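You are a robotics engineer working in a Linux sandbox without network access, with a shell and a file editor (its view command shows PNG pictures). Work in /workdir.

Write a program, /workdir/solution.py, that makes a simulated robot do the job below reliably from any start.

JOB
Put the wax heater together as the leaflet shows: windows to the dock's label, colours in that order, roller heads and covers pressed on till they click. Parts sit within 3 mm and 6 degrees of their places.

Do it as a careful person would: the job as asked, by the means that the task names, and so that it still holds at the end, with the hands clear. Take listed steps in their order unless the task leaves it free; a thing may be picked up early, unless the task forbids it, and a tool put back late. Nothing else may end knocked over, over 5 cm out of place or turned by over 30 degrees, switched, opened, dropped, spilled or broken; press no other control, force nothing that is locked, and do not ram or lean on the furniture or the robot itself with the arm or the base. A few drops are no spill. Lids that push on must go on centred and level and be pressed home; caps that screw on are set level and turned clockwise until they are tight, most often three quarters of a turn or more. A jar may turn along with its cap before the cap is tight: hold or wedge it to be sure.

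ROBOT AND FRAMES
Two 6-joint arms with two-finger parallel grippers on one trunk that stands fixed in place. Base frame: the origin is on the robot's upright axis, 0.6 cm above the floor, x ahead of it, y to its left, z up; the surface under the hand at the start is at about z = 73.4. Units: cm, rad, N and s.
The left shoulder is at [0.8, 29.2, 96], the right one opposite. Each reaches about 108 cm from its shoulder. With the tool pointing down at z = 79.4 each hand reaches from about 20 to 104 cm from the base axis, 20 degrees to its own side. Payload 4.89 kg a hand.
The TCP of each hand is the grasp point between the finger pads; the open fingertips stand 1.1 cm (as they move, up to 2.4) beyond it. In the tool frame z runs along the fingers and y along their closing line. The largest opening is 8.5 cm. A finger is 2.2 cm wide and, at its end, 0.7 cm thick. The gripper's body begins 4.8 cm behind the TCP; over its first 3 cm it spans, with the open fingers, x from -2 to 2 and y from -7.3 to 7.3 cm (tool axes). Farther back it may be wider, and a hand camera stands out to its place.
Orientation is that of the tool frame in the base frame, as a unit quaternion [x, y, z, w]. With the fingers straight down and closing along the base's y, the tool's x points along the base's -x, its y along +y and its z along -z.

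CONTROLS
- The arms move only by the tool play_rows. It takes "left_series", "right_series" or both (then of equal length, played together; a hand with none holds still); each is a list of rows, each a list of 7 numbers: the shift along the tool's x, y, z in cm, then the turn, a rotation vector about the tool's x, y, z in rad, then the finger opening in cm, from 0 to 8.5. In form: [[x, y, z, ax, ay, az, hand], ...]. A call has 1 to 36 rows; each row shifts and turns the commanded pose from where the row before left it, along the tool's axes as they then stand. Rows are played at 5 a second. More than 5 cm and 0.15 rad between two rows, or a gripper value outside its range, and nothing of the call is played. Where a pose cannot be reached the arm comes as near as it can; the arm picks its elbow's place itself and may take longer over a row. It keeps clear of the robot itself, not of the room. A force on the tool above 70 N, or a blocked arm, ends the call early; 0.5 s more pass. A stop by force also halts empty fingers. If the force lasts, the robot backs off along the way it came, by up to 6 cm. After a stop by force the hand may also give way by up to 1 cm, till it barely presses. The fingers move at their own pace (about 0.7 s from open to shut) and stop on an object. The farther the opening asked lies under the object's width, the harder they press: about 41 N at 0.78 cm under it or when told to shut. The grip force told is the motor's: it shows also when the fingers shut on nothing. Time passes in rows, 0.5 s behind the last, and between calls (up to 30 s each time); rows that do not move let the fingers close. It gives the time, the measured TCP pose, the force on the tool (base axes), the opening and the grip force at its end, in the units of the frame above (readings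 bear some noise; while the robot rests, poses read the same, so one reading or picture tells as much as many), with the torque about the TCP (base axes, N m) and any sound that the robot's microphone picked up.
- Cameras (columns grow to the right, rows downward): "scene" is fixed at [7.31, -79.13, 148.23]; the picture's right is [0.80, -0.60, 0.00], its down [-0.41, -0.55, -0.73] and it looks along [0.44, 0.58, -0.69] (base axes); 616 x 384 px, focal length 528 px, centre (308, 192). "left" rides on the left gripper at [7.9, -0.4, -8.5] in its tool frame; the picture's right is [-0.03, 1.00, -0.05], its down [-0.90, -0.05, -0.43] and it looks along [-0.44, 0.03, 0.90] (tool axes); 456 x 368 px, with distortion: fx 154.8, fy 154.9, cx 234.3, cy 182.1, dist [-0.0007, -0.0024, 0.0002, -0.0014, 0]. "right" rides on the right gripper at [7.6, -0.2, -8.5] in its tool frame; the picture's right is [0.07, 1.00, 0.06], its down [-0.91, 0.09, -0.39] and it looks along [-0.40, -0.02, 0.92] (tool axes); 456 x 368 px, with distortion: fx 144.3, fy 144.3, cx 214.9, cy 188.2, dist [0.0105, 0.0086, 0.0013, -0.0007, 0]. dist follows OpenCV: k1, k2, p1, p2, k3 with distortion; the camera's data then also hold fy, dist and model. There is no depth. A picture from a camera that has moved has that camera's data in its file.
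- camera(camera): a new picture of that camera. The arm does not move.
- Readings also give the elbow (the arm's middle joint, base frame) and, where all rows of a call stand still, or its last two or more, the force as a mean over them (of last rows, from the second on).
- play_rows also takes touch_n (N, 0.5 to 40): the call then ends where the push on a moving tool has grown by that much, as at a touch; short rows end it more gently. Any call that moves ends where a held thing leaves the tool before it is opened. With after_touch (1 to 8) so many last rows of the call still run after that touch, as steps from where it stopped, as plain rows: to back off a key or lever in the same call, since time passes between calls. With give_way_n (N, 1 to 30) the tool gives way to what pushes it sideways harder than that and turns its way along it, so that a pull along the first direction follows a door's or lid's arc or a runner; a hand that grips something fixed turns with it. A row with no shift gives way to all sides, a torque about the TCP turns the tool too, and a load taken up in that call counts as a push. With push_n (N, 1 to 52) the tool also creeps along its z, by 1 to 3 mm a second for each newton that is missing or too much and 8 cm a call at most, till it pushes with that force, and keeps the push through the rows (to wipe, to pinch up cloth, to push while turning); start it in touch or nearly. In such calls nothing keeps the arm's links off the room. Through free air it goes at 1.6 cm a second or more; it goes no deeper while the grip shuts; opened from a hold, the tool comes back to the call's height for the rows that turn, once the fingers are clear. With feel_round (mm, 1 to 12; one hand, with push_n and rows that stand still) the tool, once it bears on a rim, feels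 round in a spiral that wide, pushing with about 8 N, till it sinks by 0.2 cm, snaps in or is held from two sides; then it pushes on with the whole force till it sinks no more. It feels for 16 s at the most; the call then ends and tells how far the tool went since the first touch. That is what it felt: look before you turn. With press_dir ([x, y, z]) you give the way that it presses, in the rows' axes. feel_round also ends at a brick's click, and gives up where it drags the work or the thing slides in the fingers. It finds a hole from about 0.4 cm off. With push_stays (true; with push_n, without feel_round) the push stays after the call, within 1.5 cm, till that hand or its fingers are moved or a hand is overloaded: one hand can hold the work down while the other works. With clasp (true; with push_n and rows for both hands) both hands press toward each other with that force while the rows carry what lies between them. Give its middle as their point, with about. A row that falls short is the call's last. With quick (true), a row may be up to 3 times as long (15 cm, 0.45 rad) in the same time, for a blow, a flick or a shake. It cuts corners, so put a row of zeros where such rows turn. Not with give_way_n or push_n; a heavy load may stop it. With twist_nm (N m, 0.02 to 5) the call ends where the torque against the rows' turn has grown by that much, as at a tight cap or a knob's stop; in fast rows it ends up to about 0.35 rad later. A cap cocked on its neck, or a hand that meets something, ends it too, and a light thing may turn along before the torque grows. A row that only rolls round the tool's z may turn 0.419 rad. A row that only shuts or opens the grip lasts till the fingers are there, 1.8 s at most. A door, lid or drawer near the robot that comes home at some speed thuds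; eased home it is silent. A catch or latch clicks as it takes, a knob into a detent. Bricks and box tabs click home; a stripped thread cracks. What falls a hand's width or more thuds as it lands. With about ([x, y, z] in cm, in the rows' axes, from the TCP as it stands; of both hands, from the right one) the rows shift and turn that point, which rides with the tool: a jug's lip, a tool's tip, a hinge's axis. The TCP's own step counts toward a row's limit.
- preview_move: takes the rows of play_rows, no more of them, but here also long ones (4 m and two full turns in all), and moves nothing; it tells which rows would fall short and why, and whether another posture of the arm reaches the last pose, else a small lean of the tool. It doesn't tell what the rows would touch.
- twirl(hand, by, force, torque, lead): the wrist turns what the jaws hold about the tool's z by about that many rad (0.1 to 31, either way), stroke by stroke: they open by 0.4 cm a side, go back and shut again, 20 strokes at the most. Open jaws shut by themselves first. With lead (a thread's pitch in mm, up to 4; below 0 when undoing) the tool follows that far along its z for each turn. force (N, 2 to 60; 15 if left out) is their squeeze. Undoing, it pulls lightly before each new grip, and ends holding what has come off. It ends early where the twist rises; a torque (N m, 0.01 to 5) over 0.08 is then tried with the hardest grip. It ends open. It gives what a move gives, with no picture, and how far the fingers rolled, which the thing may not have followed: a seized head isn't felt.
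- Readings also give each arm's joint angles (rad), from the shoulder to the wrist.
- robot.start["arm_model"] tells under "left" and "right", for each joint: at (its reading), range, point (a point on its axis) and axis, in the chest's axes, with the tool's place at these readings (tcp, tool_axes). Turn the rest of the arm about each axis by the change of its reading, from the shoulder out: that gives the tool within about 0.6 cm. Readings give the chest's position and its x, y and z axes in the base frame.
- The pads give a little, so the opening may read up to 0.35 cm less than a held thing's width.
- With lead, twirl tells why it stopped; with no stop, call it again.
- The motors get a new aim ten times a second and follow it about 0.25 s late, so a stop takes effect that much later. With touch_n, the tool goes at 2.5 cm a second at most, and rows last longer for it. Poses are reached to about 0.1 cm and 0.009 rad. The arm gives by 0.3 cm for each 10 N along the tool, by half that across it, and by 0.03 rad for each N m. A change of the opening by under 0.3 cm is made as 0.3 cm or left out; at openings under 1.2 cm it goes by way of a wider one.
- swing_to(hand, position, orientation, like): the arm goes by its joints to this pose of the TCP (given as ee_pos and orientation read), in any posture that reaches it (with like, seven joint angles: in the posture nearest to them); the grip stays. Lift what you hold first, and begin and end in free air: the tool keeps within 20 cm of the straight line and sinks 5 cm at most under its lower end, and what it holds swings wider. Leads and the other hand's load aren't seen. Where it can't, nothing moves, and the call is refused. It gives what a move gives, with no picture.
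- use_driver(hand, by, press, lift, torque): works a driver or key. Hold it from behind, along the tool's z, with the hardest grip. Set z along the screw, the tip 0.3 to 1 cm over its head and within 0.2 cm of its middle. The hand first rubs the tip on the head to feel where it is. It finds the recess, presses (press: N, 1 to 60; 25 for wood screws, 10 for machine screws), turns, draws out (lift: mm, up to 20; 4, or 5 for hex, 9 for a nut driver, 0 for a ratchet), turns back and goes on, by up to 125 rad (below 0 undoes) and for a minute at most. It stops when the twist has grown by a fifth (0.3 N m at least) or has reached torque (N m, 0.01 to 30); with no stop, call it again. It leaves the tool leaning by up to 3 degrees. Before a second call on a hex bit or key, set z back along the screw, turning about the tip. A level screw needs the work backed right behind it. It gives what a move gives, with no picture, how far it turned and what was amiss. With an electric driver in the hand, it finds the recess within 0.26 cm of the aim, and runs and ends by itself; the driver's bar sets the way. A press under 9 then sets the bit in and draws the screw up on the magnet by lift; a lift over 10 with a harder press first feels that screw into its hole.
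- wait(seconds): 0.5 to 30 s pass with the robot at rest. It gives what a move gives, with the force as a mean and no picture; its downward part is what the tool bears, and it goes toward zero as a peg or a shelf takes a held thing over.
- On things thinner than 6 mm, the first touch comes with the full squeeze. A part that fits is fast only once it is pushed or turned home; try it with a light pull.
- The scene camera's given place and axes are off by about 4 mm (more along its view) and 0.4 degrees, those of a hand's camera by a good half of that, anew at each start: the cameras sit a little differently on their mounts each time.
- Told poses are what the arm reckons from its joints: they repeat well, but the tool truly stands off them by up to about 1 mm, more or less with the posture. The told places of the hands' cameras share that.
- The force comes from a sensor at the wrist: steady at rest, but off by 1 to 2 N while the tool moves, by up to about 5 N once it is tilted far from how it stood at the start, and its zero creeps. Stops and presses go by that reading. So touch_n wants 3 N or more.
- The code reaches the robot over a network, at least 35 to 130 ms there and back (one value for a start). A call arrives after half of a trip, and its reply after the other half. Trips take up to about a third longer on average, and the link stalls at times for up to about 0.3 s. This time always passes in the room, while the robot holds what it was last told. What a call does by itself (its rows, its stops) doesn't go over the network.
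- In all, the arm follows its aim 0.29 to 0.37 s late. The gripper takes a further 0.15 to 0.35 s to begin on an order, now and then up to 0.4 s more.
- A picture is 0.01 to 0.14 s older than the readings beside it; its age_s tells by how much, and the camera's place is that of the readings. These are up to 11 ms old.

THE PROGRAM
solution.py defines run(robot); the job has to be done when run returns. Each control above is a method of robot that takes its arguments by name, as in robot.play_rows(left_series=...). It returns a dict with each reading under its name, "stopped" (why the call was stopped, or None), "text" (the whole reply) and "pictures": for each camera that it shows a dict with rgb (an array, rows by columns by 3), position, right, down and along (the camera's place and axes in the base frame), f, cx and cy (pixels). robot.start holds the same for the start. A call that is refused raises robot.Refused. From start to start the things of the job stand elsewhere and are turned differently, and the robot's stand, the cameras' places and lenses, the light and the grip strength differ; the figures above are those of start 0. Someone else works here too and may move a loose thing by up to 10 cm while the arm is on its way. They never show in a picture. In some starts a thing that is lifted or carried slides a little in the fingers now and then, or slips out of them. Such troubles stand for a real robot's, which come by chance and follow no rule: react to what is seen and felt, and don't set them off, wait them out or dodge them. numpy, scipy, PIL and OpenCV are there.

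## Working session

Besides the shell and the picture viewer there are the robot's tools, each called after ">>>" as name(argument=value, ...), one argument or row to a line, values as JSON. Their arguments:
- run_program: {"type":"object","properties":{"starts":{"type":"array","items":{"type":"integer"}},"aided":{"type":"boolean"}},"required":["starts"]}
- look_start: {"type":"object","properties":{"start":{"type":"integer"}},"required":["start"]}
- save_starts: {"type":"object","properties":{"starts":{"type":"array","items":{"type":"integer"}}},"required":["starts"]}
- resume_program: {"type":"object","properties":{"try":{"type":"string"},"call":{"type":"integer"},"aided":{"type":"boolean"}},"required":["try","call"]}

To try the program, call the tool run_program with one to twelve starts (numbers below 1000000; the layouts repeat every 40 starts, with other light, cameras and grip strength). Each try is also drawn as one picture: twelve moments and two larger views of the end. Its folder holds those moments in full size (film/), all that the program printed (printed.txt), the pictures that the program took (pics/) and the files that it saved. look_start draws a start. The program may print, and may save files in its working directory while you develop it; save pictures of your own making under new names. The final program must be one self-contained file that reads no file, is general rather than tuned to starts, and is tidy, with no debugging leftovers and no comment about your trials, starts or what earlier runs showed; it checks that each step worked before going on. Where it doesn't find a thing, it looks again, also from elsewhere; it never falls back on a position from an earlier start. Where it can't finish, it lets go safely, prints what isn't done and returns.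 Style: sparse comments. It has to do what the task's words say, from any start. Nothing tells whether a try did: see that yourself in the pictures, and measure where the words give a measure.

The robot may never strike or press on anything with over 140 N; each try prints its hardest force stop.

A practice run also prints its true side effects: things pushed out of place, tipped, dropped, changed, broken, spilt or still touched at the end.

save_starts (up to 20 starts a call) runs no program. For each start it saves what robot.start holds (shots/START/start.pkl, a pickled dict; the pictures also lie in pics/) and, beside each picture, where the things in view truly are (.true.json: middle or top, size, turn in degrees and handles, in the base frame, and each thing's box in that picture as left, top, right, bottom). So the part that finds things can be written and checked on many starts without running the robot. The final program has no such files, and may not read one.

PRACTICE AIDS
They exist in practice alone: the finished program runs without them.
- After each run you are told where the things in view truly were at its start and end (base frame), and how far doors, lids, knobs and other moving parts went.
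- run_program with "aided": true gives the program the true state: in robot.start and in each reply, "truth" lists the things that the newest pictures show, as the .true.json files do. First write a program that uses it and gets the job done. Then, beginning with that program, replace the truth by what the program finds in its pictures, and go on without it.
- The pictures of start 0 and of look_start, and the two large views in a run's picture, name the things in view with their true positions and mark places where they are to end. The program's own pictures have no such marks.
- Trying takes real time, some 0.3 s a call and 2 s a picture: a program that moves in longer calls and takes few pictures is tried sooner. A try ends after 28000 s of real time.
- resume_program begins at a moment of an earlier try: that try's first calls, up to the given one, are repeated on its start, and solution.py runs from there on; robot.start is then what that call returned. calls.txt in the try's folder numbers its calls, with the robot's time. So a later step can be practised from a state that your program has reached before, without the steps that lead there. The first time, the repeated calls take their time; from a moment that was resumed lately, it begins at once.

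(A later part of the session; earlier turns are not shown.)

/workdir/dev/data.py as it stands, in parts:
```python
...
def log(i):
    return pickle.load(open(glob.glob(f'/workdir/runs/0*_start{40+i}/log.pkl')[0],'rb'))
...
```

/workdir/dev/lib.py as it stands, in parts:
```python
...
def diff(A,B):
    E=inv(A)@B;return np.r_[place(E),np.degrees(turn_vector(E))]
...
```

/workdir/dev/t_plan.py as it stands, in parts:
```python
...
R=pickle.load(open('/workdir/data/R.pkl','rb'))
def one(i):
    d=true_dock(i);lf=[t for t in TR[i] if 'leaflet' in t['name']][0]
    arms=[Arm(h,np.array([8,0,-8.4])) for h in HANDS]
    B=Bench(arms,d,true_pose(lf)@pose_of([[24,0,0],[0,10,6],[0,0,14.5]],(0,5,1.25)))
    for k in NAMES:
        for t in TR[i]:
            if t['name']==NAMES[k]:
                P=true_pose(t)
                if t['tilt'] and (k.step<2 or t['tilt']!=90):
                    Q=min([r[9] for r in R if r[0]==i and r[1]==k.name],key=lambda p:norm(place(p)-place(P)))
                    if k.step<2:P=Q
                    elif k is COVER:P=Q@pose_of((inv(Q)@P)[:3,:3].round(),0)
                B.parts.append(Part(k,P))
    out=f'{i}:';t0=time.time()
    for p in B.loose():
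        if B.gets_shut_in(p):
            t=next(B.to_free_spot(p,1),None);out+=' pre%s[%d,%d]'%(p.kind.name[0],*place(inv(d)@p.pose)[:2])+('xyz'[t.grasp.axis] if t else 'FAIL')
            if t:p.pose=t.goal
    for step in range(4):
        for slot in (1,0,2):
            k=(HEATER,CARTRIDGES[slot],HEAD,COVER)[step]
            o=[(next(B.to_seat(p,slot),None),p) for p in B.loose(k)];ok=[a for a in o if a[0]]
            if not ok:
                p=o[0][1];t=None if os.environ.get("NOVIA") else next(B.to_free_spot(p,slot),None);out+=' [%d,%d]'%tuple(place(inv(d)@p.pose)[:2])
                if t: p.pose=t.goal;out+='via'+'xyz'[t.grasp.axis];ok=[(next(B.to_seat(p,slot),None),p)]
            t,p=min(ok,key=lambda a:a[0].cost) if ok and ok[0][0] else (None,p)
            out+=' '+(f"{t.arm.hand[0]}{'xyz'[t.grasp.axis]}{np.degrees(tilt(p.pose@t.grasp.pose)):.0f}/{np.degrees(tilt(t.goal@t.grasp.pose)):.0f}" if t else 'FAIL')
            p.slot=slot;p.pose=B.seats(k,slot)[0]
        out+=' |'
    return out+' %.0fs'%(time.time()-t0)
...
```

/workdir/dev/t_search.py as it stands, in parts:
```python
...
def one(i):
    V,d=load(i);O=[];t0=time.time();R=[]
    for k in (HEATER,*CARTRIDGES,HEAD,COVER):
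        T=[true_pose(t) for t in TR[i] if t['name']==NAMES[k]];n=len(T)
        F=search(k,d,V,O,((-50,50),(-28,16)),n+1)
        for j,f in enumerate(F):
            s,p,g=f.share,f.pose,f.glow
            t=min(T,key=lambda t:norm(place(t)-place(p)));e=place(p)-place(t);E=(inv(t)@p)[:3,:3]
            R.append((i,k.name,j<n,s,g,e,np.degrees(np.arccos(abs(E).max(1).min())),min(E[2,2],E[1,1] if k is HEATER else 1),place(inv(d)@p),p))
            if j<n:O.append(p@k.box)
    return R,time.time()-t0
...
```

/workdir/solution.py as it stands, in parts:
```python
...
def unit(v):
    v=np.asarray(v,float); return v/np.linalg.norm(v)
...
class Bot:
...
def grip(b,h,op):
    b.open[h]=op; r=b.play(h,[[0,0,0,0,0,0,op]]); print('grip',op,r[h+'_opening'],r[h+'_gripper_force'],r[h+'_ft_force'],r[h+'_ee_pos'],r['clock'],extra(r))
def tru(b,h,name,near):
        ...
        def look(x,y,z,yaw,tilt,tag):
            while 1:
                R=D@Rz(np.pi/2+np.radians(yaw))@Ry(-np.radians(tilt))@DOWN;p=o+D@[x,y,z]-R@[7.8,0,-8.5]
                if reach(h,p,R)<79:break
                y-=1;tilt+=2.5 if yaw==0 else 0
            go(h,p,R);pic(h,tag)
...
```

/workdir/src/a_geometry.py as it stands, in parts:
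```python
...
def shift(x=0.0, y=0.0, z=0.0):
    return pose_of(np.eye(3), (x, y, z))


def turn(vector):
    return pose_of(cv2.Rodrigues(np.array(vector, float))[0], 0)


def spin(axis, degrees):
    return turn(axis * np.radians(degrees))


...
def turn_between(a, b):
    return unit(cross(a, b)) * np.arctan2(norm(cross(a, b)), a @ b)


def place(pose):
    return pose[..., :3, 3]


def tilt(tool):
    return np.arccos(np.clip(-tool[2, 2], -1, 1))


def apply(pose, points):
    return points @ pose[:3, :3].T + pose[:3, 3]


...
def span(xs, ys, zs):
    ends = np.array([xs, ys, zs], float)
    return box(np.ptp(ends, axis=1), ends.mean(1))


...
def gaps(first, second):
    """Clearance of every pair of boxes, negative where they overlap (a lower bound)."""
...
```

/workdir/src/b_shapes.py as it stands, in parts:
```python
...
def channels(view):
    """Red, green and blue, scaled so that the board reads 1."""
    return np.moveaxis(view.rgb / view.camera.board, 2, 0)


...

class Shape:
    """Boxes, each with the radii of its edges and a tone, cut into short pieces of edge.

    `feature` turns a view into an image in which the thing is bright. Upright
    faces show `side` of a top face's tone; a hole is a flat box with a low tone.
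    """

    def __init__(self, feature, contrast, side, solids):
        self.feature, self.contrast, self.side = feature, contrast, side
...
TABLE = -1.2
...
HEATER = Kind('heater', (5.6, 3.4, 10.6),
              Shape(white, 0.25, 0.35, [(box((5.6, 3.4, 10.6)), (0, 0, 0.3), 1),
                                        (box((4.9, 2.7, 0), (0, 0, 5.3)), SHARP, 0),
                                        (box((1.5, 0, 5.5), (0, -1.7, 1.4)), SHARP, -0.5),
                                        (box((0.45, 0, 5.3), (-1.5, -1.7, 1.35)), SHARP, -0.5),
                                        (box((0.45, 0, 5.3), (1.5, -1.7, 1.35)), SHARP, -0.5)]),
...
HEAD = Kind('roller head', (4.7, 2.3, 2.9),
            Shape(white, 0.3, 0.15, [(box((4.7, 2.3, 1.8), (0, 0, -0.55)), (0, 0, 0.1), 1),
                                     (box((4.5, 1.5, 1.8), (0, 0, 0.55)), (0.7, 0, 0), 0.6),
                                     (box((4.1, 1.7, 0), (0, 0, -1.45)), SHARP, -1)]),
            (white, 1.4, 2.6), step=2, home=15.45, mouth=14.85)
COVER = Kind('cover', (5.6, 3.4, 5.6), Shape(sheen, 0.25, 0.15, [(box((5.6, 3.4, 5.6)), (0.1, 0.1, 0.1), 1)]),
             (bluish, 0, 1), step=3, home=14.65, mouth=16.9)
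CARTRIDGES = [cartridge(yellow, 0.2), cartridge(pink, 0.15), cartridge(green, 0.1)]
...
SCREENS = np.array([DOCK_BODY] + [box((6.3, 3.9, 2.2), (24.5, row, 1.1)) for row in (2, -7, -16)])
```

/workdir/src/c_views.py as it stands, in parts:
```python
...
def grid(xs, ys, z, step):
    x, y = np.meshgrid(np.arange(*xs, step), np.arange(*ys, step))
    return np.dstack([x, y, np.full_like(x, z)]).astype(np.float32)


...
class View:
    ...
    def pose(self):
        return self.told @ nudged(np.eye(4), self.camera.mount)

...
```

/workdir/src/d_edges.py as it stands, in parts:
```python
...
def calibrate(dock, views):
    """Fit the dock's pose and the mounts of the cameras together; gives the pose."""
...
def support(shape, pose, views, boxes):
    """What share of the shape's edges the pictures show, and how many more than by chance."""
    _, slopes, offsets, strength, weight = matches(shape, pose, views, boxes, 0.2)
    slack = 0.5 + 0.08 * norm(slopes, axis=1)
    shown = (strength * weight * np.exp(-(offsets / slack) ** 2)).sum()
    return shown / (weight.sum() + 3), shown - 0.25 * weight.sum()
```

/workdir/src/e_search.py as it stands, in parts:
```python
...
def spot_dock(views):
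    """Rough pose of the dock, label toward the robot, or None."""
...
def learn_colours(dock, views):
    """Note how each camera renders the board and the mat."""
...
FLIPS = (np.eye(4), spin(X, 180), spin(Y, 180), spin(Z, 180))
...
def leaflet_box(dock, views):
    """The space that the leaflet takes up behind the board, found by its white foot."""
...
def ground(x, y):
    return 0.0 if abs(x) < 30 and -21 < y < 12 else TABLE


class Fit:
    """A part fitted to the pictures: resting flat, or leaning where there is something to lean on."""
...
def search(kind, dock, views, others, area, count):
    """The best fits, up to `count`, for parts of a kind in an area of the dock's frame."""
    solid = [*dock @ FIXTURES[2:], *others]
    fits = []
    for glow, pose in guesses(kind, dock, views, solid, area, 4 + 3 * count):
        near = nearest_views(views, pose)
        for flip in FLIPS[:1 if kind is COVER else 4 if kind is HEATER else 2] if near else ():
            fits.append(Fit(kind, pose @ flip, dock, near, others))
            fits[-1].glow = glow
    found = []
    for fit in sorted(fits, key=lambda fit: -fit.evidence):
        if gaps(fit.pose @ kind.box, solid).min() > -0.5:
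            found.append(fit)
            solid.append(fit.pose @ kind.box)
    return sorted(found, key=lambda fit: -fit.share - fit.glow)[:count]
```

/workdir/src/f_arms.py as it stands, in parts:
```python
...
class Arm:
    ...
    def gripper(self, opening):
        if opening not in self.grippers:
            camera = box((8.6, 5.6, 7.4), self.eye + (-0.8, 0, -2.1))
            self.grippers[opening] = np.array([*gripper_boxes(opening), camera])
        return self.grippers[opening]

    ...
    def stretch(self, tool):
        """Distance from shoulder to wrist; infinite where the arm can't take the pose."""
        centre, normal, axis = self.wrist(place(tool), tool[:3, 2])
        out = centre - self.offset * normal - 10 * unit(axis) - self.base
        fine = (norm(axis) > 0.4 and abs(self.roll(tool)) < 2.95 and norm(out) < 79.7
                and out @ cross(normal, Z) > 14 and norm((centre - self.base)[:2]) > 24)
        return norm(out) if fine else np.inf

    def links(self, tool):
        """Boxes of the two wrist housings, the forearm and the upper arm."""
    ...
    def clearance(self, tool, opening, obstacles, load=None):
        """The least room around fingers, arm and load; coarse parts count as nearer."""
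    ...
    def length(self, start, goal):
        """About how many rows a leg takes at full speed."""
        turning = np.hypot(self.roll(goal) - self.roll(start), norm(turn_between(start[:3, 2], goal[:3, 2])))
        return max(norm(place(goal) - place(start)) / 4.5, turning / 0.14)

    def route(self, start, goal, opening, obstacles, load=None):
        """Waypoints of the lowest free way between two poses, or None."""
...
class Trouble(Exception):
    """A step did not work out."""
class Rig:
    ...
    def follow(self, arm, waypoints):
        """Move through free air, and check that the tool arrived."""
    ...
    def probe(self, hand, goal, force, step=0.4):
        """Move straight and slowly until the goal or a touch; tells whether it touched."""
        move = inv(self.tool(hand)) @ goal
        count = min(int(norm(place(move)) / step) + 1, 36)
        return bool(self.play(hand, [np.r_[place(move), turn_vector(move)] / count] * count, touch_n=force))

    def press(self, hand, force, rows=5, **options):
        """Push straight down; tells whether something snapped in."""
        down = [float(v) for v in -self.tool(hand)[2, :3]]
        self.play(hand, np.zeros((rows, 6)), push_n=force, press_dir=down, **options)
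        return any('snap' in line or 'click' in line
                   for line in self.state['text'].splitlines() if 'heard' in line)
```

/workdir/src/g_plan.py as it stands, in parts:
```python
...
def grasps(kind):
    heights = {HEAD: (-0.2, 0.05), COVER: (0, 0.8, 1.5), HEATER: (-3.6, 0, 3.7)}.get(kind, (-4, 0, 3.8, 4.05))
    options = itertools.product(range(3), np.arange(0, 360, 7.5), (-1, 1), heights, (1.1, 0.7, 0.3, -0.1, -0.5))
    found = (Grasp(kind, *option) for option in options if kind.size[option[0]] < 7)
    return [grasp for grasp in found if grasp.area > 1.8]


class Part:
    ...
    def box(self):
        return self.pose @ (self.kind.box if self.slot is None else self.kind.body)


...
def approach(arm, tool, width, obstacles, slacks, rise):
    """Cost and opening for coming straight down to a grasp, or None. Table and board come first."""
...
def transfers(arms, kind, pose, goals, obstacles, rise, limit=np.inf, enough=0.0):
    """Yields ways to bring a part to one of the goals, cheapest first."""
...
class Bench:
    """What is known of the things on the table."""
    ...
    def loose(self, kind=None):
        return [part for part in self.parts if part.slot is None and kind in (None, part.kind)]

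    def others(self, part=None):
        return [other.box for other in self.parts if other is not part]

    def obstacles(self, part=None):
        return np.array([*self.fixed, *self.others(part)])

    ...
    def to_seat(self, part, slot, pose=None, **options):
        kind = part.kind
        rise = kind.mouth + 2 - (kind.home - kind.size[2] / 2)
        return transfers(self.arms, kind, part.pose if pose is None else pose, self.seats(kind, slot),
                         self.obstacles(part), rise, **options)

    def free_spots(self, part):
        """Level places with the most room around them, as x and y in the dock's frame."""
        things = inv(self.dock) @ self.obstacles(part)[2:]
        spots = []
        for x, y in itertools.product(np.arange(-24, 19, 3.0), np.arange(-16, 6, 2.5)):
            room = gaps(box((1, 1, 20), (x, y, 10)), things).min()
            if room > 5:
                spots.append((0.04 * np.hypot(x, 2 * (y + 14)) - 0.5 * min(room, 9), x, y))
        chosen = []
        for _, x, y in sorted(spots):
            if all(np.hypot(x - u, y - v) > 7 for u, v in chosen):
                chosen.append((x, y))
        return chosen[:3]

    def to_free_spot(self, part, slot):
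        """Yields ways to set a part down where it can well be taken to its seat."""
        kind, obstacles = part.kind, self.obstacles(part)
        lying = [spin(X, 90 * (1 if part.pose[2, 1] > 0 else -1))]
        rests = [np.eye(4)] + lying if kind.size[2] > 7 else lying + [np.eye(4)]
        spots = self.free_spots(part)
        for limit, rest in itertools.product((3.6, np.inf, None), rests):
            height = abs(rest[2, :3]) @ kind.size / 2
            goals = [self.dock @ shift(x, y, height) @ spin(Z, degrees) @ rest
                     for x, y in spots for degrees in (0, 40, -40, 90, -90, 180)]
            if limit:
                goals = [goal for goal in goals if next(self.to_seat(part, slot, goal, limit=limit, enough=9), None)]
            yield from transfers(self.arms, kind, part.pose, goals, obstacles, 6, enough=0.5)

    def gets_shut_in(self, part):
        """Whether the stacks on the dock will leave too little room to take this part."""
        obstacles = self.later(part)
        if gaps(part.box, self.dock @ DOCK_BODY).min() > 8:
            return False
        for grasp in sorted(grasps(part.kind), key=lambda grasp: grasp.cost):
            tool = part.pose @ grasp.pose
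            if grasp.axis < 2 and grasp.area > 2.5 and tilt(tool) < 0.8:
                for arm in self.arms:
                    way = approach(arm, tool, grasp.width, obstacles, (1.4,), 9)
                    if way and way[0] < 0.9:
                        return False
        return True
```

```bash
cd /workdir && python3 - <<'E'
s=open('dev/t_plan.py').read()
s=s.replace("def one(i):","def bench(i):").replace("    out=f'{i}:';t0","    return B\ndef one(i):\n    B=bench(i);d=B.dock\n    out=f'{i}:';t0")
open('dev/t_plan.py','w').write(s)
E
cat > /tmp/t2.py <<'E'
exec(open('/workdir/dev/t_plan.py').read().split('def one')[0])
for i,x,y in((2,18,3),(2,36,2),(4,39,2),(16,13,11),(18,38,4),(20,-38,-18),(20,38,1),(20,10,9),(32,9,10)):
    B=bench(i);p=min(B.parts,key=lambda p:norm(place(inv(B.dock)@p.pose)[:2]-(x,y)));O=B.obstacles(p)
    ok=[(a.hand[0],g.axis,round(np.degrees(tilt(p.pose@g.pose)))) for g in grasps(p.kind) if tilt(p.pose@g.pose)<1.13 for a in B.arms if approach(a,p.pose@g.pose,g.width,O,(2,1.4,.9),9)]
    print(i,p.kind.name,place(p.pose),np.array(B.free_spots(p)).tolist(),len(ok),sorted(set(ok))[::4],np.sort(gaps(p.box,O)[0])[:4])
E
python3 /tmp/t2.py
```

```text
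2 roller head [ 68.1 -19.9  77.2] [[-3.0, -11.0], [-21.0, -1.0]] 0 [] [-0.05 -0.04 -0.04  1.14]
2 pink cartridge [ 67.14 -38.19  75.95] [[-3.0, -11.0], [-21.0, -1.0]] 0 [] [-0.1   0.5   1.1   3.45]
4 green cartridge [ 51.48 -40.96  75.42] [[-3.0, -13.5]] 84 [('l', 0, 8), ('r', 0, 0), ('r', 0, 22)] [-0.03  3.81  4.25  5.97]
16 cover [ 93.  -13.8  76.9] [[-3.0, -11.0], [-24.0, -13.5]] 79 [('r', 0, 30), ('r', 2, 22)] [0.   0.23 1.2  3.36]
18 green cartridge [ 95.11 -29.9   77.22] [[-12.0, -13.5], [-3.0, -11.0]] 85 [('r', 1, 0), ('r', 1, 30)] [-0.03  3.28  5.16  5.63]
20 heater [26.1  35.84 76.98] [[-12.0, -13.5]] 267 [('l', 1, 30), ('r', 1, 8), ('r', 1, 30)] [-0.02  2.94  7.    9.5 ]
20 pink cartridge [ 52.71 -39.3   76.53] [[-12.0, -13.5]] 395 [('l', 1, 8), ('l', 1, 38), ('r', 1, 15)] [-0.02  3.23  5.45  5.45]
20 cover [ 58.1 -10.2  77.1] [[-12.0, -13.5]] 512 [('l', 0, 0), ('l', 2, 0), ('l', 2, 30), ('r', 0, 23), ('r', 2, 8), ('r', 2, 38)] [-0.    1.1   1.2   1.36]
32 cover [93.2 -3.7 77.4] [[-15.0, -16.0], [-9.0, -11.0]] 101 [('l', 2, 23), ('r', 0, 23)] [0.   1.2  1.55 2.55]
```

```bash
cd /workdir && python3 - <<'E'
s=open('src/g_plan.py').read()
a=s.index('        spots = []\n');b=s.index('        chosen = []')
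s=s[:a]+'''        near, spots = place(inv(self.dock) @ part.pose)[:2], []
        for x, y in itertools.product([-42, -38, *range(-24, 19, 3), 38, 42, 46], np.arange(-16, 7, 2.0)):
            room = gaps(box((1, 1, 20), (x, y, 9)), things).min()
            if room > 4.5:
                spots.append((0.04 * np.hypot(x, 2 * (y + 14)) + 0.03 * norm(near - (x, y)) - 0.5 * min(room, 9), x, y))
'''+s[b:]
s=s.replace("> 7 for u, v in chosen","> 9 for u, v in chosen").replace("chosen[:3]","chosen[:6]")
a=s.index('        for limit, rest in');b=s.index('    def gets_shut_in')
s=s[:a]+'''        for limit, rest, some in itertools.product((3.8, np.inf, None), rests, (spots[:2], spots[2:])):
            height = abs(rest[2, :3]) @ kind.size / 2
            goals = [self.dock @ shift(x, y, ground(x, y) + height) @ spin(Z, degrees) @ rest
                     for x, y in some for degrees in (0, 40, -40, 90, -90, 180)]
            goals = [goal for goal in goals if gaps(goal @ kind.box, obstacles[2:]).min() > 1.5]
            if limit:
                goals = [goal for goal in goals if next(self.to_seat(part, slot, goal, limit=limit, enough=9), None)]
            yield from transfers(self.arms, kind, part.pose, goals, obstacles, 6, enough=0.5)

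    def can_take(self, part):
        return any(transfers(self.arms, part.kind, part.pose, [part.pose], self.obstacles(part), 6, enough=9))

'''+s[b:]
open('src/g_plan.py','w').write(s)
s=open('src/e_search.py').read()
s=s.replace("            fits[-1].glow = glow\n","").replace("for glow, pose in guesses","for _, pose in guesses").replace("-fit.share - fit.glow","-fit.share")
s+='''

def openness(pose, views, boxes):
    """How much a cover's -z end looks open: its floor shows light there, a wall dark and blue."""
    points = apply(pose, grid((-1.8, 2), (-0.9, 1), -2.8, 0.45))
    total, weights = 0, 0
    for view in views:
        facing = unit(view.eye - points.mean((0, 1))) @ -pose[:3, 2]
        values = view.values(view.map(warmth), points, boxes)
        if facing > 0.2 and np.isfinite(values).mean() > 0.4:
            total, weights = total + facing * np.nanmedian(values), weights + facing
    return total / weights if weights else np.nan


def examine(kind, pose, dock, views, others):
    """Fit a part and tell which way round it is; gives the fit and how clear that is."""
    fit = Fit(kind, pose, dock, views, others)
    if kind is COVER:
        poses = [fit.pose @ spin(Y, 90 * quarter) for quarter in range(4)]
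        scores = np.nan_to_num([openness(option, views, fit.boxes) for option in poses], nan=0.8)
        fit.pose = poses[scores.argmax()]
        return fit, np.diff(np.sort(scores))[-1]
    flips = FLIPS[1:] if kind is HEATER else FLIPS[1:2]
    fits = sorted([fit] + [Fit(kind, fit.pose @ flip, dock, views, others) for flip in flips],
                  key=lambda option: -option.evidence)
    return fits[0], 1 - fits[1].evidence / max(fits[0].evidence, 1)
'''
open('src/e_search.py','w').write(s)
s=open('src/b_shapes.py').read()
s=s.replace('''class Shape:''','''def warmth(view):
    r, g, b = channels(view)
    mr, mg, mb = view.camera.mat / view.camera.board
    return 5 * g - 4 * b + (g - r) * (1 - 5 * mg + 4 * mb) / max(mg - mr, 0.1)


class Shape:''')
open('src/b_shapes.py','w').write(s)
E
sed -i 's/f.share,f.pose,f.glow/f.share,f.pose,f.evidence/' dev/t_search.py
cat > src/h_job.py <<'E'


# ---------------------------------------------------------------- the job

WHOLE_TABLE = ((-51, 58), (-27, 16))
ORDER = (1, 0, 2)
STEPS = [[(HEATER, slot) for slot in ORDER], [(CARTRIDGES[slot], slot) for slot in ORDER],
         [(HEAD, slot) for slot in ORDER], [(COVER, slot) for slot in ORDER]]
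SHOWN = 0.3


class Job:
    def __init__(self, robot):
        self.rig = Rig(robot)
        self.arms = self.rig.arms
        self.bench = self.active = None
        self.todo = [task for step in STEPS for task in step]

    # moving about

    def surroundings(self, arm, held=None):
        """Obstacles on the way, with a layer over the table for whatever may have been moved."""
        other = self.arms[1 - self.arms.index(arm)]
        tall = held is None and any(kind.step < 2 for kind, _ in self.todo)
        layer = self.bench.dock @ span((-52, 60), (-26, 30), (TABLE, 11.2 if tall else 3.5))
        return np.array([*self.bench.obstacles(held), layer,
                         *other.park @ other.gripper(OPEN), *other.links(other.park)])

    def pose(self, arm):
        return self.rig.tool(arm.hand)

    def go(self, arm, goal, held=None, hold=None):
        """Move one arm to a pose, with the other one parked; tells whether there was a way."""
        opening = max(self.rig.asked[arm.hand], round(self.rig.opening(arm.hand), 1))
        load = None if held is None else hold @ held.kind.box
        way = arm.route(self.pose(arm), goal, opening, self.surroundings(arm, held), load)
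        if way is None:
            return False
        if self.active not in (None, arm):
            self.park()
        self.active = arm
        self.rig.follow(arm, way)
        return True

    def park(self):
        if self.active and not self.go(self.active, self.active.park):
            raise Trouble('no free way to park an arm')
        self.active = None

    def lift(self, arm, height):
        self.rig.follow(arm, [shift(z=height) @ self.pose(arm)])

    # looking

    def find_dock(self):
        views, dock = [], None
        for arm in self.arms:
            self.rig.follow(arm, [shift(z=max(112 - self.pose(arm)[2, 3], 0)) @ self.pose(arm), arm.park])
        for x, y, lean in ((60, 16, 12), (75, 10, 20), (45, 20, 0)):
            for arm in self.arms:
                self.rig.follow(arm, [shift(x, arm.sign * y, 112) @ spin(Y, 180 - lean)])
                views.append(self.rig.look(arm.hand))
                self.rig.follow(arm, [arm.park])
            dock = spot_dock(views)
            if dock is not None:
                break
        else:
            raise Trouble('the dock was not found')
        dock = calibrate(dock, views)
        learn_colours(dock, views)
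        self.bench = Bench(self.arms, dock, leaflet_box(dock, views))
        views += self.sweep(0, calibrating=True)
        dock = calibrate(dock, views)
        learn_colours(dock, views)
        self.bench = Bench(self.arms, dock, leaflet_box(dock, views))
        note('dock', dock=dock, cameras={h: vars(c) for h, c in self.rig.cameras.items()})  # DEV
        return views

    def sweep(self, round_, calibrating=False):
        """Pictures of the whole table, each half by the nearer hand."""
        views, aside = [], (0, 4, -4)[round_ % 3]
        stands = [(x + aside, y + aside, 31, 0, -5) for x, y in ((41, -20), (41, 4), (24, 4), (24, -20), (7, -20), (7, 4))]
        if calibrating:
            stands += [(0, -13, 23, 0, 20), (3, 0, 25, 75, 0), (-3, 0, 25, -75, 0)]
        for arm in sorted(self.arms, key=lambda arm: arm is not self.active):
            self.rig.asked[arm.hand] = OPEN
            for x, y, z, yaw, lean in stands:
                for back in range(0, 25, 2):
                    tool = (self.bench.dock @ shift(-arm.sign * x, y - back * (1 if y > -15 else -1), z)
                            @ spin(Z, 90 - arm.sign * yaw) @ spin(Y, 180 - lean - (0 if yaw or y < -15 else 2.5 * back))
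                            @ shift(*-arm.eye))
                    if arm.clearance(tool, OPEN, self.surroundings(arm)) > 1 and self.go(arm, tool):
                        views.append(self.rig.look(arm.hand))
                        break
        return views

    def survey(self, views=None):
        """Find all loose parts anew, looking again from elsewhere while some are missing."""
        bench = self.bench
        views = views or self.sweep(0)
        for round_ in (1, 2):
            bench.parts = [part for part in bench.parts if part.slot is not None]
            for kind in (HEATER, *CARTRIDGES, HEAD, COVER):
                count = sum(task[0] is kind for task in self.todo)
                fits = search(kind, bench.dock, views, bench.others(), WHOLE_TABLE, count) if count else []
                bench.parts += [Part(kind, fit.pose) for fit in fits if fit.share > SHOWN]
                note('survey', kind.name, [round(f.share, 2) for f in fits], poses=[f.pose for f in fits])  # DEV
            if len(bench.loose()) == len(self.todo) or round_ == 2:
                return
            views = views + self.sweep(round_)

    def look_at(self, target, bearing, near):
        """A close, slanting picture of a point from one side, or None."""
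        options = []
        for arm, far, rise, aside, roll in itertools.product(
                self.arms, (0, 4, 9), (50, 62), (0, -18, 18), range(0, 360, 30)):
            sight = -apply(spin(Z, bearing) @ spin(Y, -rise), X)
            aim = turn(turn_between(-Z, sight)) @ spin(Y, 180) @ spin(Z, roll) @ spin(X, aside) @ spin(Y, 11)
            tool = shift(*target - (near + far) * sight) @ aim @ shift(*-arm.eye)
            if tilt(tool) < 0.95 and np.isfinite(arm.stretch(tool)):
                cost = arm.length(self.pose(arm), tool) + 3 * far + (rise - 50) + 15 * (arm is not self.active)
                options.append((cost, len(options), arm, tool))
        around = {arm: self.surroundings(arm) for arm in self.arms}
        roomy = ((arm, tool) for _, _, arm, tool in sorted(options) if arm.clearance(tool, OPEN, around[arm]) > 2.1)
        for arm, tool in itertools.islice(roomy, 5):
            self.rig.asked[arm.hand] = OPEN
            if self.go(arm, tool):
                return self.rig.look(arm.hand)
        return None

    def inspect(self, part):
        """Look at a part from close by to get its exact pose; tells whether it is there."""
        kind, bench = part.kind, self.bench
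        level = part.pose[:3, abs(part.pose[2, :3]).argmin()]
        bearing = np.degrees(np.arctan2(level[1], level[0])) + 45
        views = []
        for quarter in range(4):
            view = self.look_at(place(part.pose), bearing + 90 * quarter, 15 + 0.7 * kind.size[2])
            views += [view] if view else []
        if len(views) < 2:
            return False
        fit, margin = examine(kind, part.pose, bench.dock, views, bench.others(part))
        note('inspect', kind.name, len(views), round(fit.share, 2), round(margin, 2), before=part.pose, pose=fit.pose, others=bench.others(part))  # DEV
        part.pose = fit.pose
        aid(part)  # DEV
        return fit.share > SHOWN

    # handling

    def take(self, part, transfer):
        """Grip and lift a part; gives its pose in the hand, or None if there is no way to it."""
        arm, grasp, rig = transfer.arm, transfer.grasp, self.rig
        tool = part.pose @ grasp.pose
        pads = apply(tool @ arm.gripper(transfer.before)[0], CUBE)
        rise = apply(part.box, CUBE)[:, 2].max() - pads[:, 2].min() + 1.5
        hover = shift(z=part.kind.mouth - part.kind.home + part.kind.size[2] / 2 + 2) @ transfer.goal @ grasp.pose
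        if not arm.route(tool, hover, grasp.width, self.surroundings(arm, part), inv(grasp.pose) @ part.kind.box):
            return None
        rig.asked[arm.hand] = transfer.before
        if not self.go(arm, shift(z=rise) @ tool):
            return None
        view = rig.look(arm.hand)
        share, _ = support(part.kind.shape, part.pose, [view], [*self.bench.dock @ SCREENS, *self.bench.others(part)])
        note('hover', part.kind.name, round(share, 2), arm.hand, 'xyz'[grasp.axis], round(np.degrees(tilt(tool))), round(np.degrees(tilt(hover))), round(grasp.area, 1), pose=part.pose, others=self.bench.others(part))  # DEV
        if share < 0.15:
            raise Trouble('the part is no longer where it was')
        if rig.probe(arm.hand, tool, 7) and self.pose(arm)[2, 3] > tool[2, 3] + 0.25:
            self.lift(arm, rise)
            raise Trouble('the fingers met something')
        width = rig.grip(arm.hand, 0)
        if abs(width - grasp.width) > 0.4:
            rig.grip(arm.hand, transfer.before)
            self.lift(arm, rise)
            raise Trouble('the grip missed')
        hold = inv(self.pose(arm)) @ part.pose
        hold[:3, :3], hold[1, 3] = grasp.pose[:3, :3].T, 0
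        rig.look(arm.hand)  # DEV
        note('gripped', part.kind.name, width, pose=self.pose(arm) @ hold)  # DEV
        return hold

    def bring(self, part, transfer, hold, height):
        """Carry a held part to this height above its goal; gives the tool's pose at the goal."""
        arm = transfer.arm
        if not self.go(arm, shift(z=height) @ transfer.goal @ inv(hold), part, hold):
            raise Trouble('no free way for the part')
        self.rig.look(arm.hand)
        note('carried', part.kind.name, self.rig.opening(arm.hand), pose=self.pose(arm) @ hold)  # DEV
        if abs(self.rig.opening(arm.hand) - transfer.grasp.width) > 0.4:
            raise Trouble('the part slipped out')
        return transfer.goal @ inv(hold)

    def let_go(self, part, transfer):
        self.rig.grip(transfer.arm.hand, transfer.after)
        part.pose = transfer.goal
        self.lift(transfer.arm, 4.5)
        self.rig.look(transfer.arm.hand)  # DEV
        note('released', part.kind.name, pose=part.pose)  # DEV

    def set_down(self, part, transfer, hold):
        target = self.bring(part, transfer, hold, 1.5)
        self.rig.probe(transfer.arm.hand, shift(z=-0.4) @ target, 4, 0.15)
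        self.let_go(part, transfer)

    def seat(self, part, transfer, hold):
        """Lower a held part into its seat and press it home."""
        kind, rig, hand = part.kind, self.rig, transfer.arm.hand
        depth = kind.mouth - kind.home + kind.size[2] / 2
        target = self.bring(part, transfer, hold, depth + 1.2)

        def left():
            return rig.tool(hand)[2, 3] - target[2, 3]

        def lower(force):
            return rig.probe(hand, shift(z=-left() - 0.3) @ rig.tool(hand), force, 0.3)

        def tell(what):  # DEV
            note('  ' + what, place(inv(self.bench.dock) @ rig.tool(hand) @ hold) - place(inv(self.bench.dock) @ transfer.goal), rig.state[hand + '_ft_force'], rig.state['clock'], 'snap' in rig.state['text'], (rig.state['stopped'] or '')[:40])  # DEV
        tell('over')  # DEV
        touched = rig.probe(hand, shift(z=depth - 0.6) @ target, 4, 0.15)
        tell('mouth')  # DEV
        if touched:
            rig.press(hand, 12, feel_round=4)
            tell('feel')  # DEV
        if left() > 0.6:
            lower(8)
            tell('lower')  # DEV
        for force in ((12,), (12,), (30, 50), (25, 45))[kind.step]:
            snapped = rig.press(hand, force)
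            tell('press')  # DEV
            if snapped:
                break
        self.let_go(part, transfer)

    def carry(self, part, ways, put):
        """Take a part by the first of the ways that the arm can go, and put it there."""
        for transfer in itertools.islice(ways, 12):
            hold = self.take(part, transfer)
            if hold is not None:
                put(part, transfer, hold)
                return True
        return False

    def make_room(self, part, slot):
        """Set a part down in the open, or else the neighbour that is in the way."""
        bench = self.bench
        if bench.can_take(part) and self.carry(part, bench.to_free_spot(part, slot), self.set_down):
            return
        for other in sorted(bench.loose(), key=lambda other: gaps(other.box, part.box).min())[:4]:
            if other is not part and bench.can_take(other) and self.inspect(other):
                if self.carry(other, bench.to_free_spot(other, slot), self.set_down):
                    return
        raise Trouble('there is no room to take the ' + part.kind.name)

    def choose(self, tasks):
        """The task and the part that are easiest to do now."""
        options = []
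        for kind, slot in dict(reversed(tasks)).items():
            for part in self.bench.loose(kind):
                transfer = next(self.bench.to_seat(part, slot, enough=0.5), None)
                cost = transfer.cost + (transfer.arm is not self.active) if transfer else 99 - self.bench.can_take(part)
                options.append((cost, len(options), part, slot))
        if not options:
            raise Trouble('no part for this step is in sight')
        return min(options)[2:]

    def advance(self, tasks):
        part, slot = self.choose(tasks)
        if not self.inspect(part):
            raise Trouble('the ' + part.kind.name + ' is no longer where it was')
        if self.carry(part, self.bench.to_seat(part, slot), self.seat):
            part.slot = slot
            self.todo.remove((part.kind, slot))
        else:
            self.make_room(part, slot)

    def work(self):
        self.survey(self.find_dock())
        for _ in range(6):
            shut_in = next(filter(self.bench.gets_shut_in, self.bench.loose()), None)
            if shut_in and self.inspect(shut_in) and self.bench.gets_shut_in(shut_in):
                self.make_room(shut_in, 1)
        for step in STEPS:
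            for _ in range(9):
                tasks = [task for task in step if task in self.todo]
                if not tasks:
                    break
                try:
                    self.advance(tasks)
                except Trouble as trouble:
                    note('TROUBLE', trouble)  # DEV
                    self.survey()
        self.park()


def run(robot):
    job = Job(robot)
    try:
        job.work()
    except Trouble as trouble:
        print('Stopped:', trouble)
    for kind, slot in job.todo:
        print(f'Not done: {kind.name} in slot {slot + 1}')
E
cat > dev/wrap.py <<'E'


import pickle, time, traceback
np.set_printoptions(precision=2, suppress=True, linewidth=170)
LOG = []; OUT = []; T0 = time.time()
TN = {'heater': 'cartridge heater', 'roller head': 'roller head', 'cover': 'dust cover', **{k.name: k.name.replace(' ', ' wax ') for k in CARTRIDGES}}
class Spy:
    def __init__(s, r): s.r = r; s.start = s.last = r.start; s.Refused = r.Refused; s.n = 0
    def play_rows(s, **k):
        s.n += 1; s.last = s.r.play_rows(**k)
        LOG.append(dict(tag='rows', n=s.n, args=k, state={a: b for a, b in s.last.items() if a not in ('pictures', 'truth')}))
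        h = [l for l in s.last['text'].splitlines() if 'heard' in l and 'snap' not in l]
        if h: note('HEARD', h)
        return s.last
    def camera(s, camera):
        s.n += 1; r = s.r.camera(camera=camera)
        LOG.append(dict(tag='pic', n=s.n, cam=camera, pic=r['pictures'][camera], truth=r.get('truth') or [], state={a: b for a, b in s.last.items() if a not in ('pictures', 'truth', 'text', 'arm_model')}))
        return r
    def __getattr__(s, a): s.n += 1; return getattr(s.r, a)
def true_near(name, pose):
    T = [t for t in [l for l in LOG if l['tag'] == 'pic'][-1]['truth'] if t['name'] == TN[name]]
    return min(T, key=lambda t: norm(place(pose) - t['centre'])) if T else None
def aid(part):
    t = true_near(part.kind.name, part.pose)
    if t and part.kind is COVER and AID:
        z = (spin(Z, t['yaw']) @ spin(X, t['tilt']))[:3, 2]
        q = max(range(4), key=lambda q: (part.pose @ spin(Y, 90 * q))[:3, 2] @ z)
        if q: note('AIDED', q); part.pose = part.pose @ spin(Y, 90 * q)
def note(tag, *a, **k):
    LOG.append(dict(tag=tag, n=SPY.n, a=[x if isinstance(x, (str, int, float, list, np.ndarray)) else str(x) for x in a], **k)); e = ''
    if 'pose' in k:
        t = true_near(a[0], k['pose']); P = k['pose']
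        if t: e = f" | true-est {np.array(t['centre']) - place(P)} yaw {(t['yaw'] - np.degrees(np.arctan2(P[1, 0], P[0, 0])) + 90) % 180 - 90:.1f} tilt {t['tilt']}/{np.degrees(np.arccos(np.clip(P[2, 2], -1, 1))):.0f}"
    OUT.append(f"{SPY.n} {tag} {' '.join(map(str, a))}{e}".replace('np.float64', '')); open('notes.txt', 'w').write('\n'.join(OUT) + '\n')
real_run = run
def run(robot):
    global SPY
    SPY = Spy(robot)
    try: real_run(SPY)
    except Exception: note('CRASH', traceback.format_exc()); print(traceback.format_exc()[-600:])
    pickle.dump(LOG, open('log.pkl', 'wb'))
    print('clock', SPY.last['clock'], 'real', round(time.time() - T0), 'cpu', round(time.process_time()), *[o[:70] for o in OUT if o.split()[1].isupper()][:6], sep=' ')
E
cat > dev/build.py <<'E'
import glob,sys
s=''.join(open(f).read() for f in sorted(glob.glob('/workdir/src/*.py')))
if 'final' in sys.argv: s=''.join(l for l in s.splitlines(True) if not l.rstrip().endswith('# DEV'))
else: s+=open('/workdir/dev/wrap.py').read()+f"AID = {'aid' in sys.argv}\n"
open('/workdir/solution.py','w').write(s);compile(s,'solution.py','exec');print(len(s.splitlines()),'lines')
E
python3 dev/build.py aid; timeout 500 python3 dev/t_plan.py 2 4 16 18 20 32
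```

```text
1363 lines
1.561290979385376 [2880, 2628, 4300, 3452, 3452, 3452]
2: prer[18,3]FAIL l l l | [36,2] FAIL [38,-3]viax r rx23/68 | lx45/45 lx15/75 [18,3] FAIL | l lx60/30 rx15/75 | 43s
4: prec[16,0]z r l lx45/45 | r r [39,2]viax r | rx38/53 lx52/38 rx23/68 | lx45/45 lx38/53 rx23/68 | 6s
16: prer[-9,7]x prec[4,8]x prec[13,11]x l l ly8/8 | r ry15/15 r | lx38/53 rx38/53 rx52/38 | rx38/53 lx38/53 rx30/60 | 6s
18: prec[14,7]x r l r | r rx23/67 [38,4] FAIL | rx38/53 rx30/60 rx38/53 | rx45/45 rx45/45 rx45/45 | 20s
20: prer[-20,-10]x prec[10,9]x r l [-38,-18]viay r | [38,1]viay r r l | rx38/53 lx38/53 [-7,10]viax rx45/45 | lx45/45 rx45/45 rx38/53 | 8s
32: prer[9,-8]x prec[9,10]x l l ly8/8 | rx8/8 rx15/15 [38,-13]viax ly15/15 | lx30/60 rx52/38 [-17,-3]viax rx45/45 | lx45/45 rx45/45 [16,1]viax rx45/45 | 10s
```

>>> run_program(
  starts=[0,15],
  aided=true,
)

```text
start 0: the program ran to its end; ended at 1038 s after 416 calls; force stops 0; side effects: none; picture: runs/011_start0/film.png
truly, at the start (base frame, cm): cartridge heater middle [59.4, 2.5, 79.9], turned -46.0 degrees; yellow wax cartridge middle [39.0, -33.5, 80.2], turned 54.0 degrees; cartridge heater middle [56.6, 22.7, 79.9], turned -156.0 degrees; pink wax cartridge middle [53.8, -29.1, 80.2], turned 91.0 degrees; cartridge heater middle [49.8, 28.5, 78.7], turned 141.0 degrees; green wax cartridge middle [35.8, -29.8, 80.2], turned -88.0 degrees; roller head middle [37.7, 7.4, 75.8], turned 58.0 degrees; dust cover middle [32.3, -21.7, 76.3], turned 34.0 degrees; roller head middle [39.3, 15.9, 75.8], turned -78.0 degrees; dust cover middle [32.1, -37.0, 75.9], turned 177.0 degrees; roller head middle [33.2, 22.4, 75.8], turned -8.0 degrees; dust cover middle [36.9, -11.7, 76.3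], turned 58.0 degrees; heater dock middle [50.8, -4.7, 76.4], turned -88.0 degrees; black job board middle [46.3, -4.9, 75.1], turned -88.0 degrees; pump head middle [64.9, -82.0, 80.2], turned -88.0 degrees; wax heater leaflet middle [79.1, -14.7, 86.7], turned -87.0 degrees
truly, at the end (base frame, cm): cartridge heater middle [50.7, -4.7, 81.1], turned -88.0 degrees; yellow wax cartridge middle [64.9, 4.2, 75.4], turned -96.0 degrees; cartridge heater middle [50.5, 2.8, 81.1], turned -88.0 degrees; pink wax cartridge middle [49.9, 22.1, 75.8], turned 31.0 degrees; cartridge heater middle [51.1, -12.3, 81.1], turned -88.0 degrees; green wax cartridge middle [64.6, -4.5, 75.2], turned 2.0 degrees; roller head middle [62.6, -24.1, 75.8], turned 133.0 degrees; dust cover middle [49.7, -23.9, 76.3], turned -140.0 degrees; roller head middle [69.0, -3.6, 74.6], turned -75.0 degrees; dust cover middle [50.5, 2.8, 89.2], turned 93.0 degrees; dust cover middle [52.0, -9.4, 88.1], turned 122.0 degrees
  return np.nanmean(a, axis, out=out, keepdims=keepdims)
clock 1037.7 real 1144 cpu 43 166 HEARD ['heard: thud'] 211 TROUBLE the arm fell short 253 HEARD ['heard: thud'] 260 HEARD ['heard: thud'] 267 TROUBLE the roller head is no longer where it was 313 HEARD ['heard: thud']

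start 15: the program ran to its end; ended at 1461 s after 708 calls; force stops 1, the hardest at 71 N; side effects: wax cover0 is still touched; picture: runs/011_start15/film.png
truly, at the start (base frame, cm): cartridge heater middle [33.1, 0.4, 81.4], turned -45.0 degrees; yellow wax cartridge middle [55.4, -34.4, 80.5], turned -156.0 degrees; cartridge heater middle [40.2, 30.2, 80.2], turned -2.0 degrees; pink wax cartridge middle [57.7, -25.0, 81.7], turned 97.0 degrees; cartridge heater middle [54.9, 27.0, 81.4], turned -94.0 degrees; green wax cartridge middle [60.4, -17.7, 81.7], turned -174.0 degrees; roller head middle [41.0, 16.5, 77.2], turned 136.0 degrees; dust cover middle [39.6, -37.0, 76.6], turned 40.0 degrees; roller head middle [37.4, -18.6, 77.2], turned 170.0 degrees; dust cover middle [34.1, -11.8, 77.8], turned -86.0 degrees; roller head middle [35.2, 22.3, 77.2], turned 94.0 degrees; dust cover middle [63.7, -4.7, 77.8], turned -24.0 degrees; heater dock middle [52.5, -0.9, 77.9], turned -83.0 degrees; black job board middle [48.1, -1.5, 76.6], turned -83.0 degrees; wax heater leaflet middle [80.9, -3.3, 88.1], turned -81.0 degrees; towel middle [73.6, 38.2, 77.3], its own corners [[83.2, 42.8, 77.1], [80.6, 32.4, 75.2], [80.8, 33.6, 75.7], [66.1, 49.8, 76.0]], 23% lying open
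truly, at the end (base frame, cm): cartridge heater middle [53.0, -0.9, 82.9], turned -83.0 degrees; yellow wax cartridge middle [63.9, 9.2, 77.1], turned 124.0 degrees; cartridge heater middle [52.1, 6.7, 82.9], turned -83.0 degrees; pink wax cartridge middle [57.2, -16.7, 80.5], turned 97.0 degrees; cartridge heater middle [54.0, -8.4, 82.9], turned -82.0 degrees; green wax cartridge middle [69.0, -1.7, 77.2], turned 169.0 degrees; roller head middle [54.0, -0.7, 88.3], turned -83.0 degrees; dust cover middle [42.6, -58.2, 112.6], turned 67.0 degrees; roller head middle [55.0, -8.2, 88.3], turned 98.0 degrees; dust cover middle [34.5, 2.0, 77.8], turned -53.0 degrees; roller head middle [53.0, 6.8, 88.3], turned -83.0 degrees; dust cover middle [38.2, -8.2, 78.9], turned -153.0 degrees
Not done: pink cartridge in slot 2
clock 1461.4 real 1339 cpu 101 159 HEARD ['heard: thud'] 159 TROUBLE stopped in row 11 (right hand): the held thing left the to 234 TROUBLE no part for this step is in sight 284 TROUBLE no part for this step is in sight 319 TROUBLE the pink cartridge is no longer where it was 355 TROUBLE the pink cartridge is no longer where it was
```

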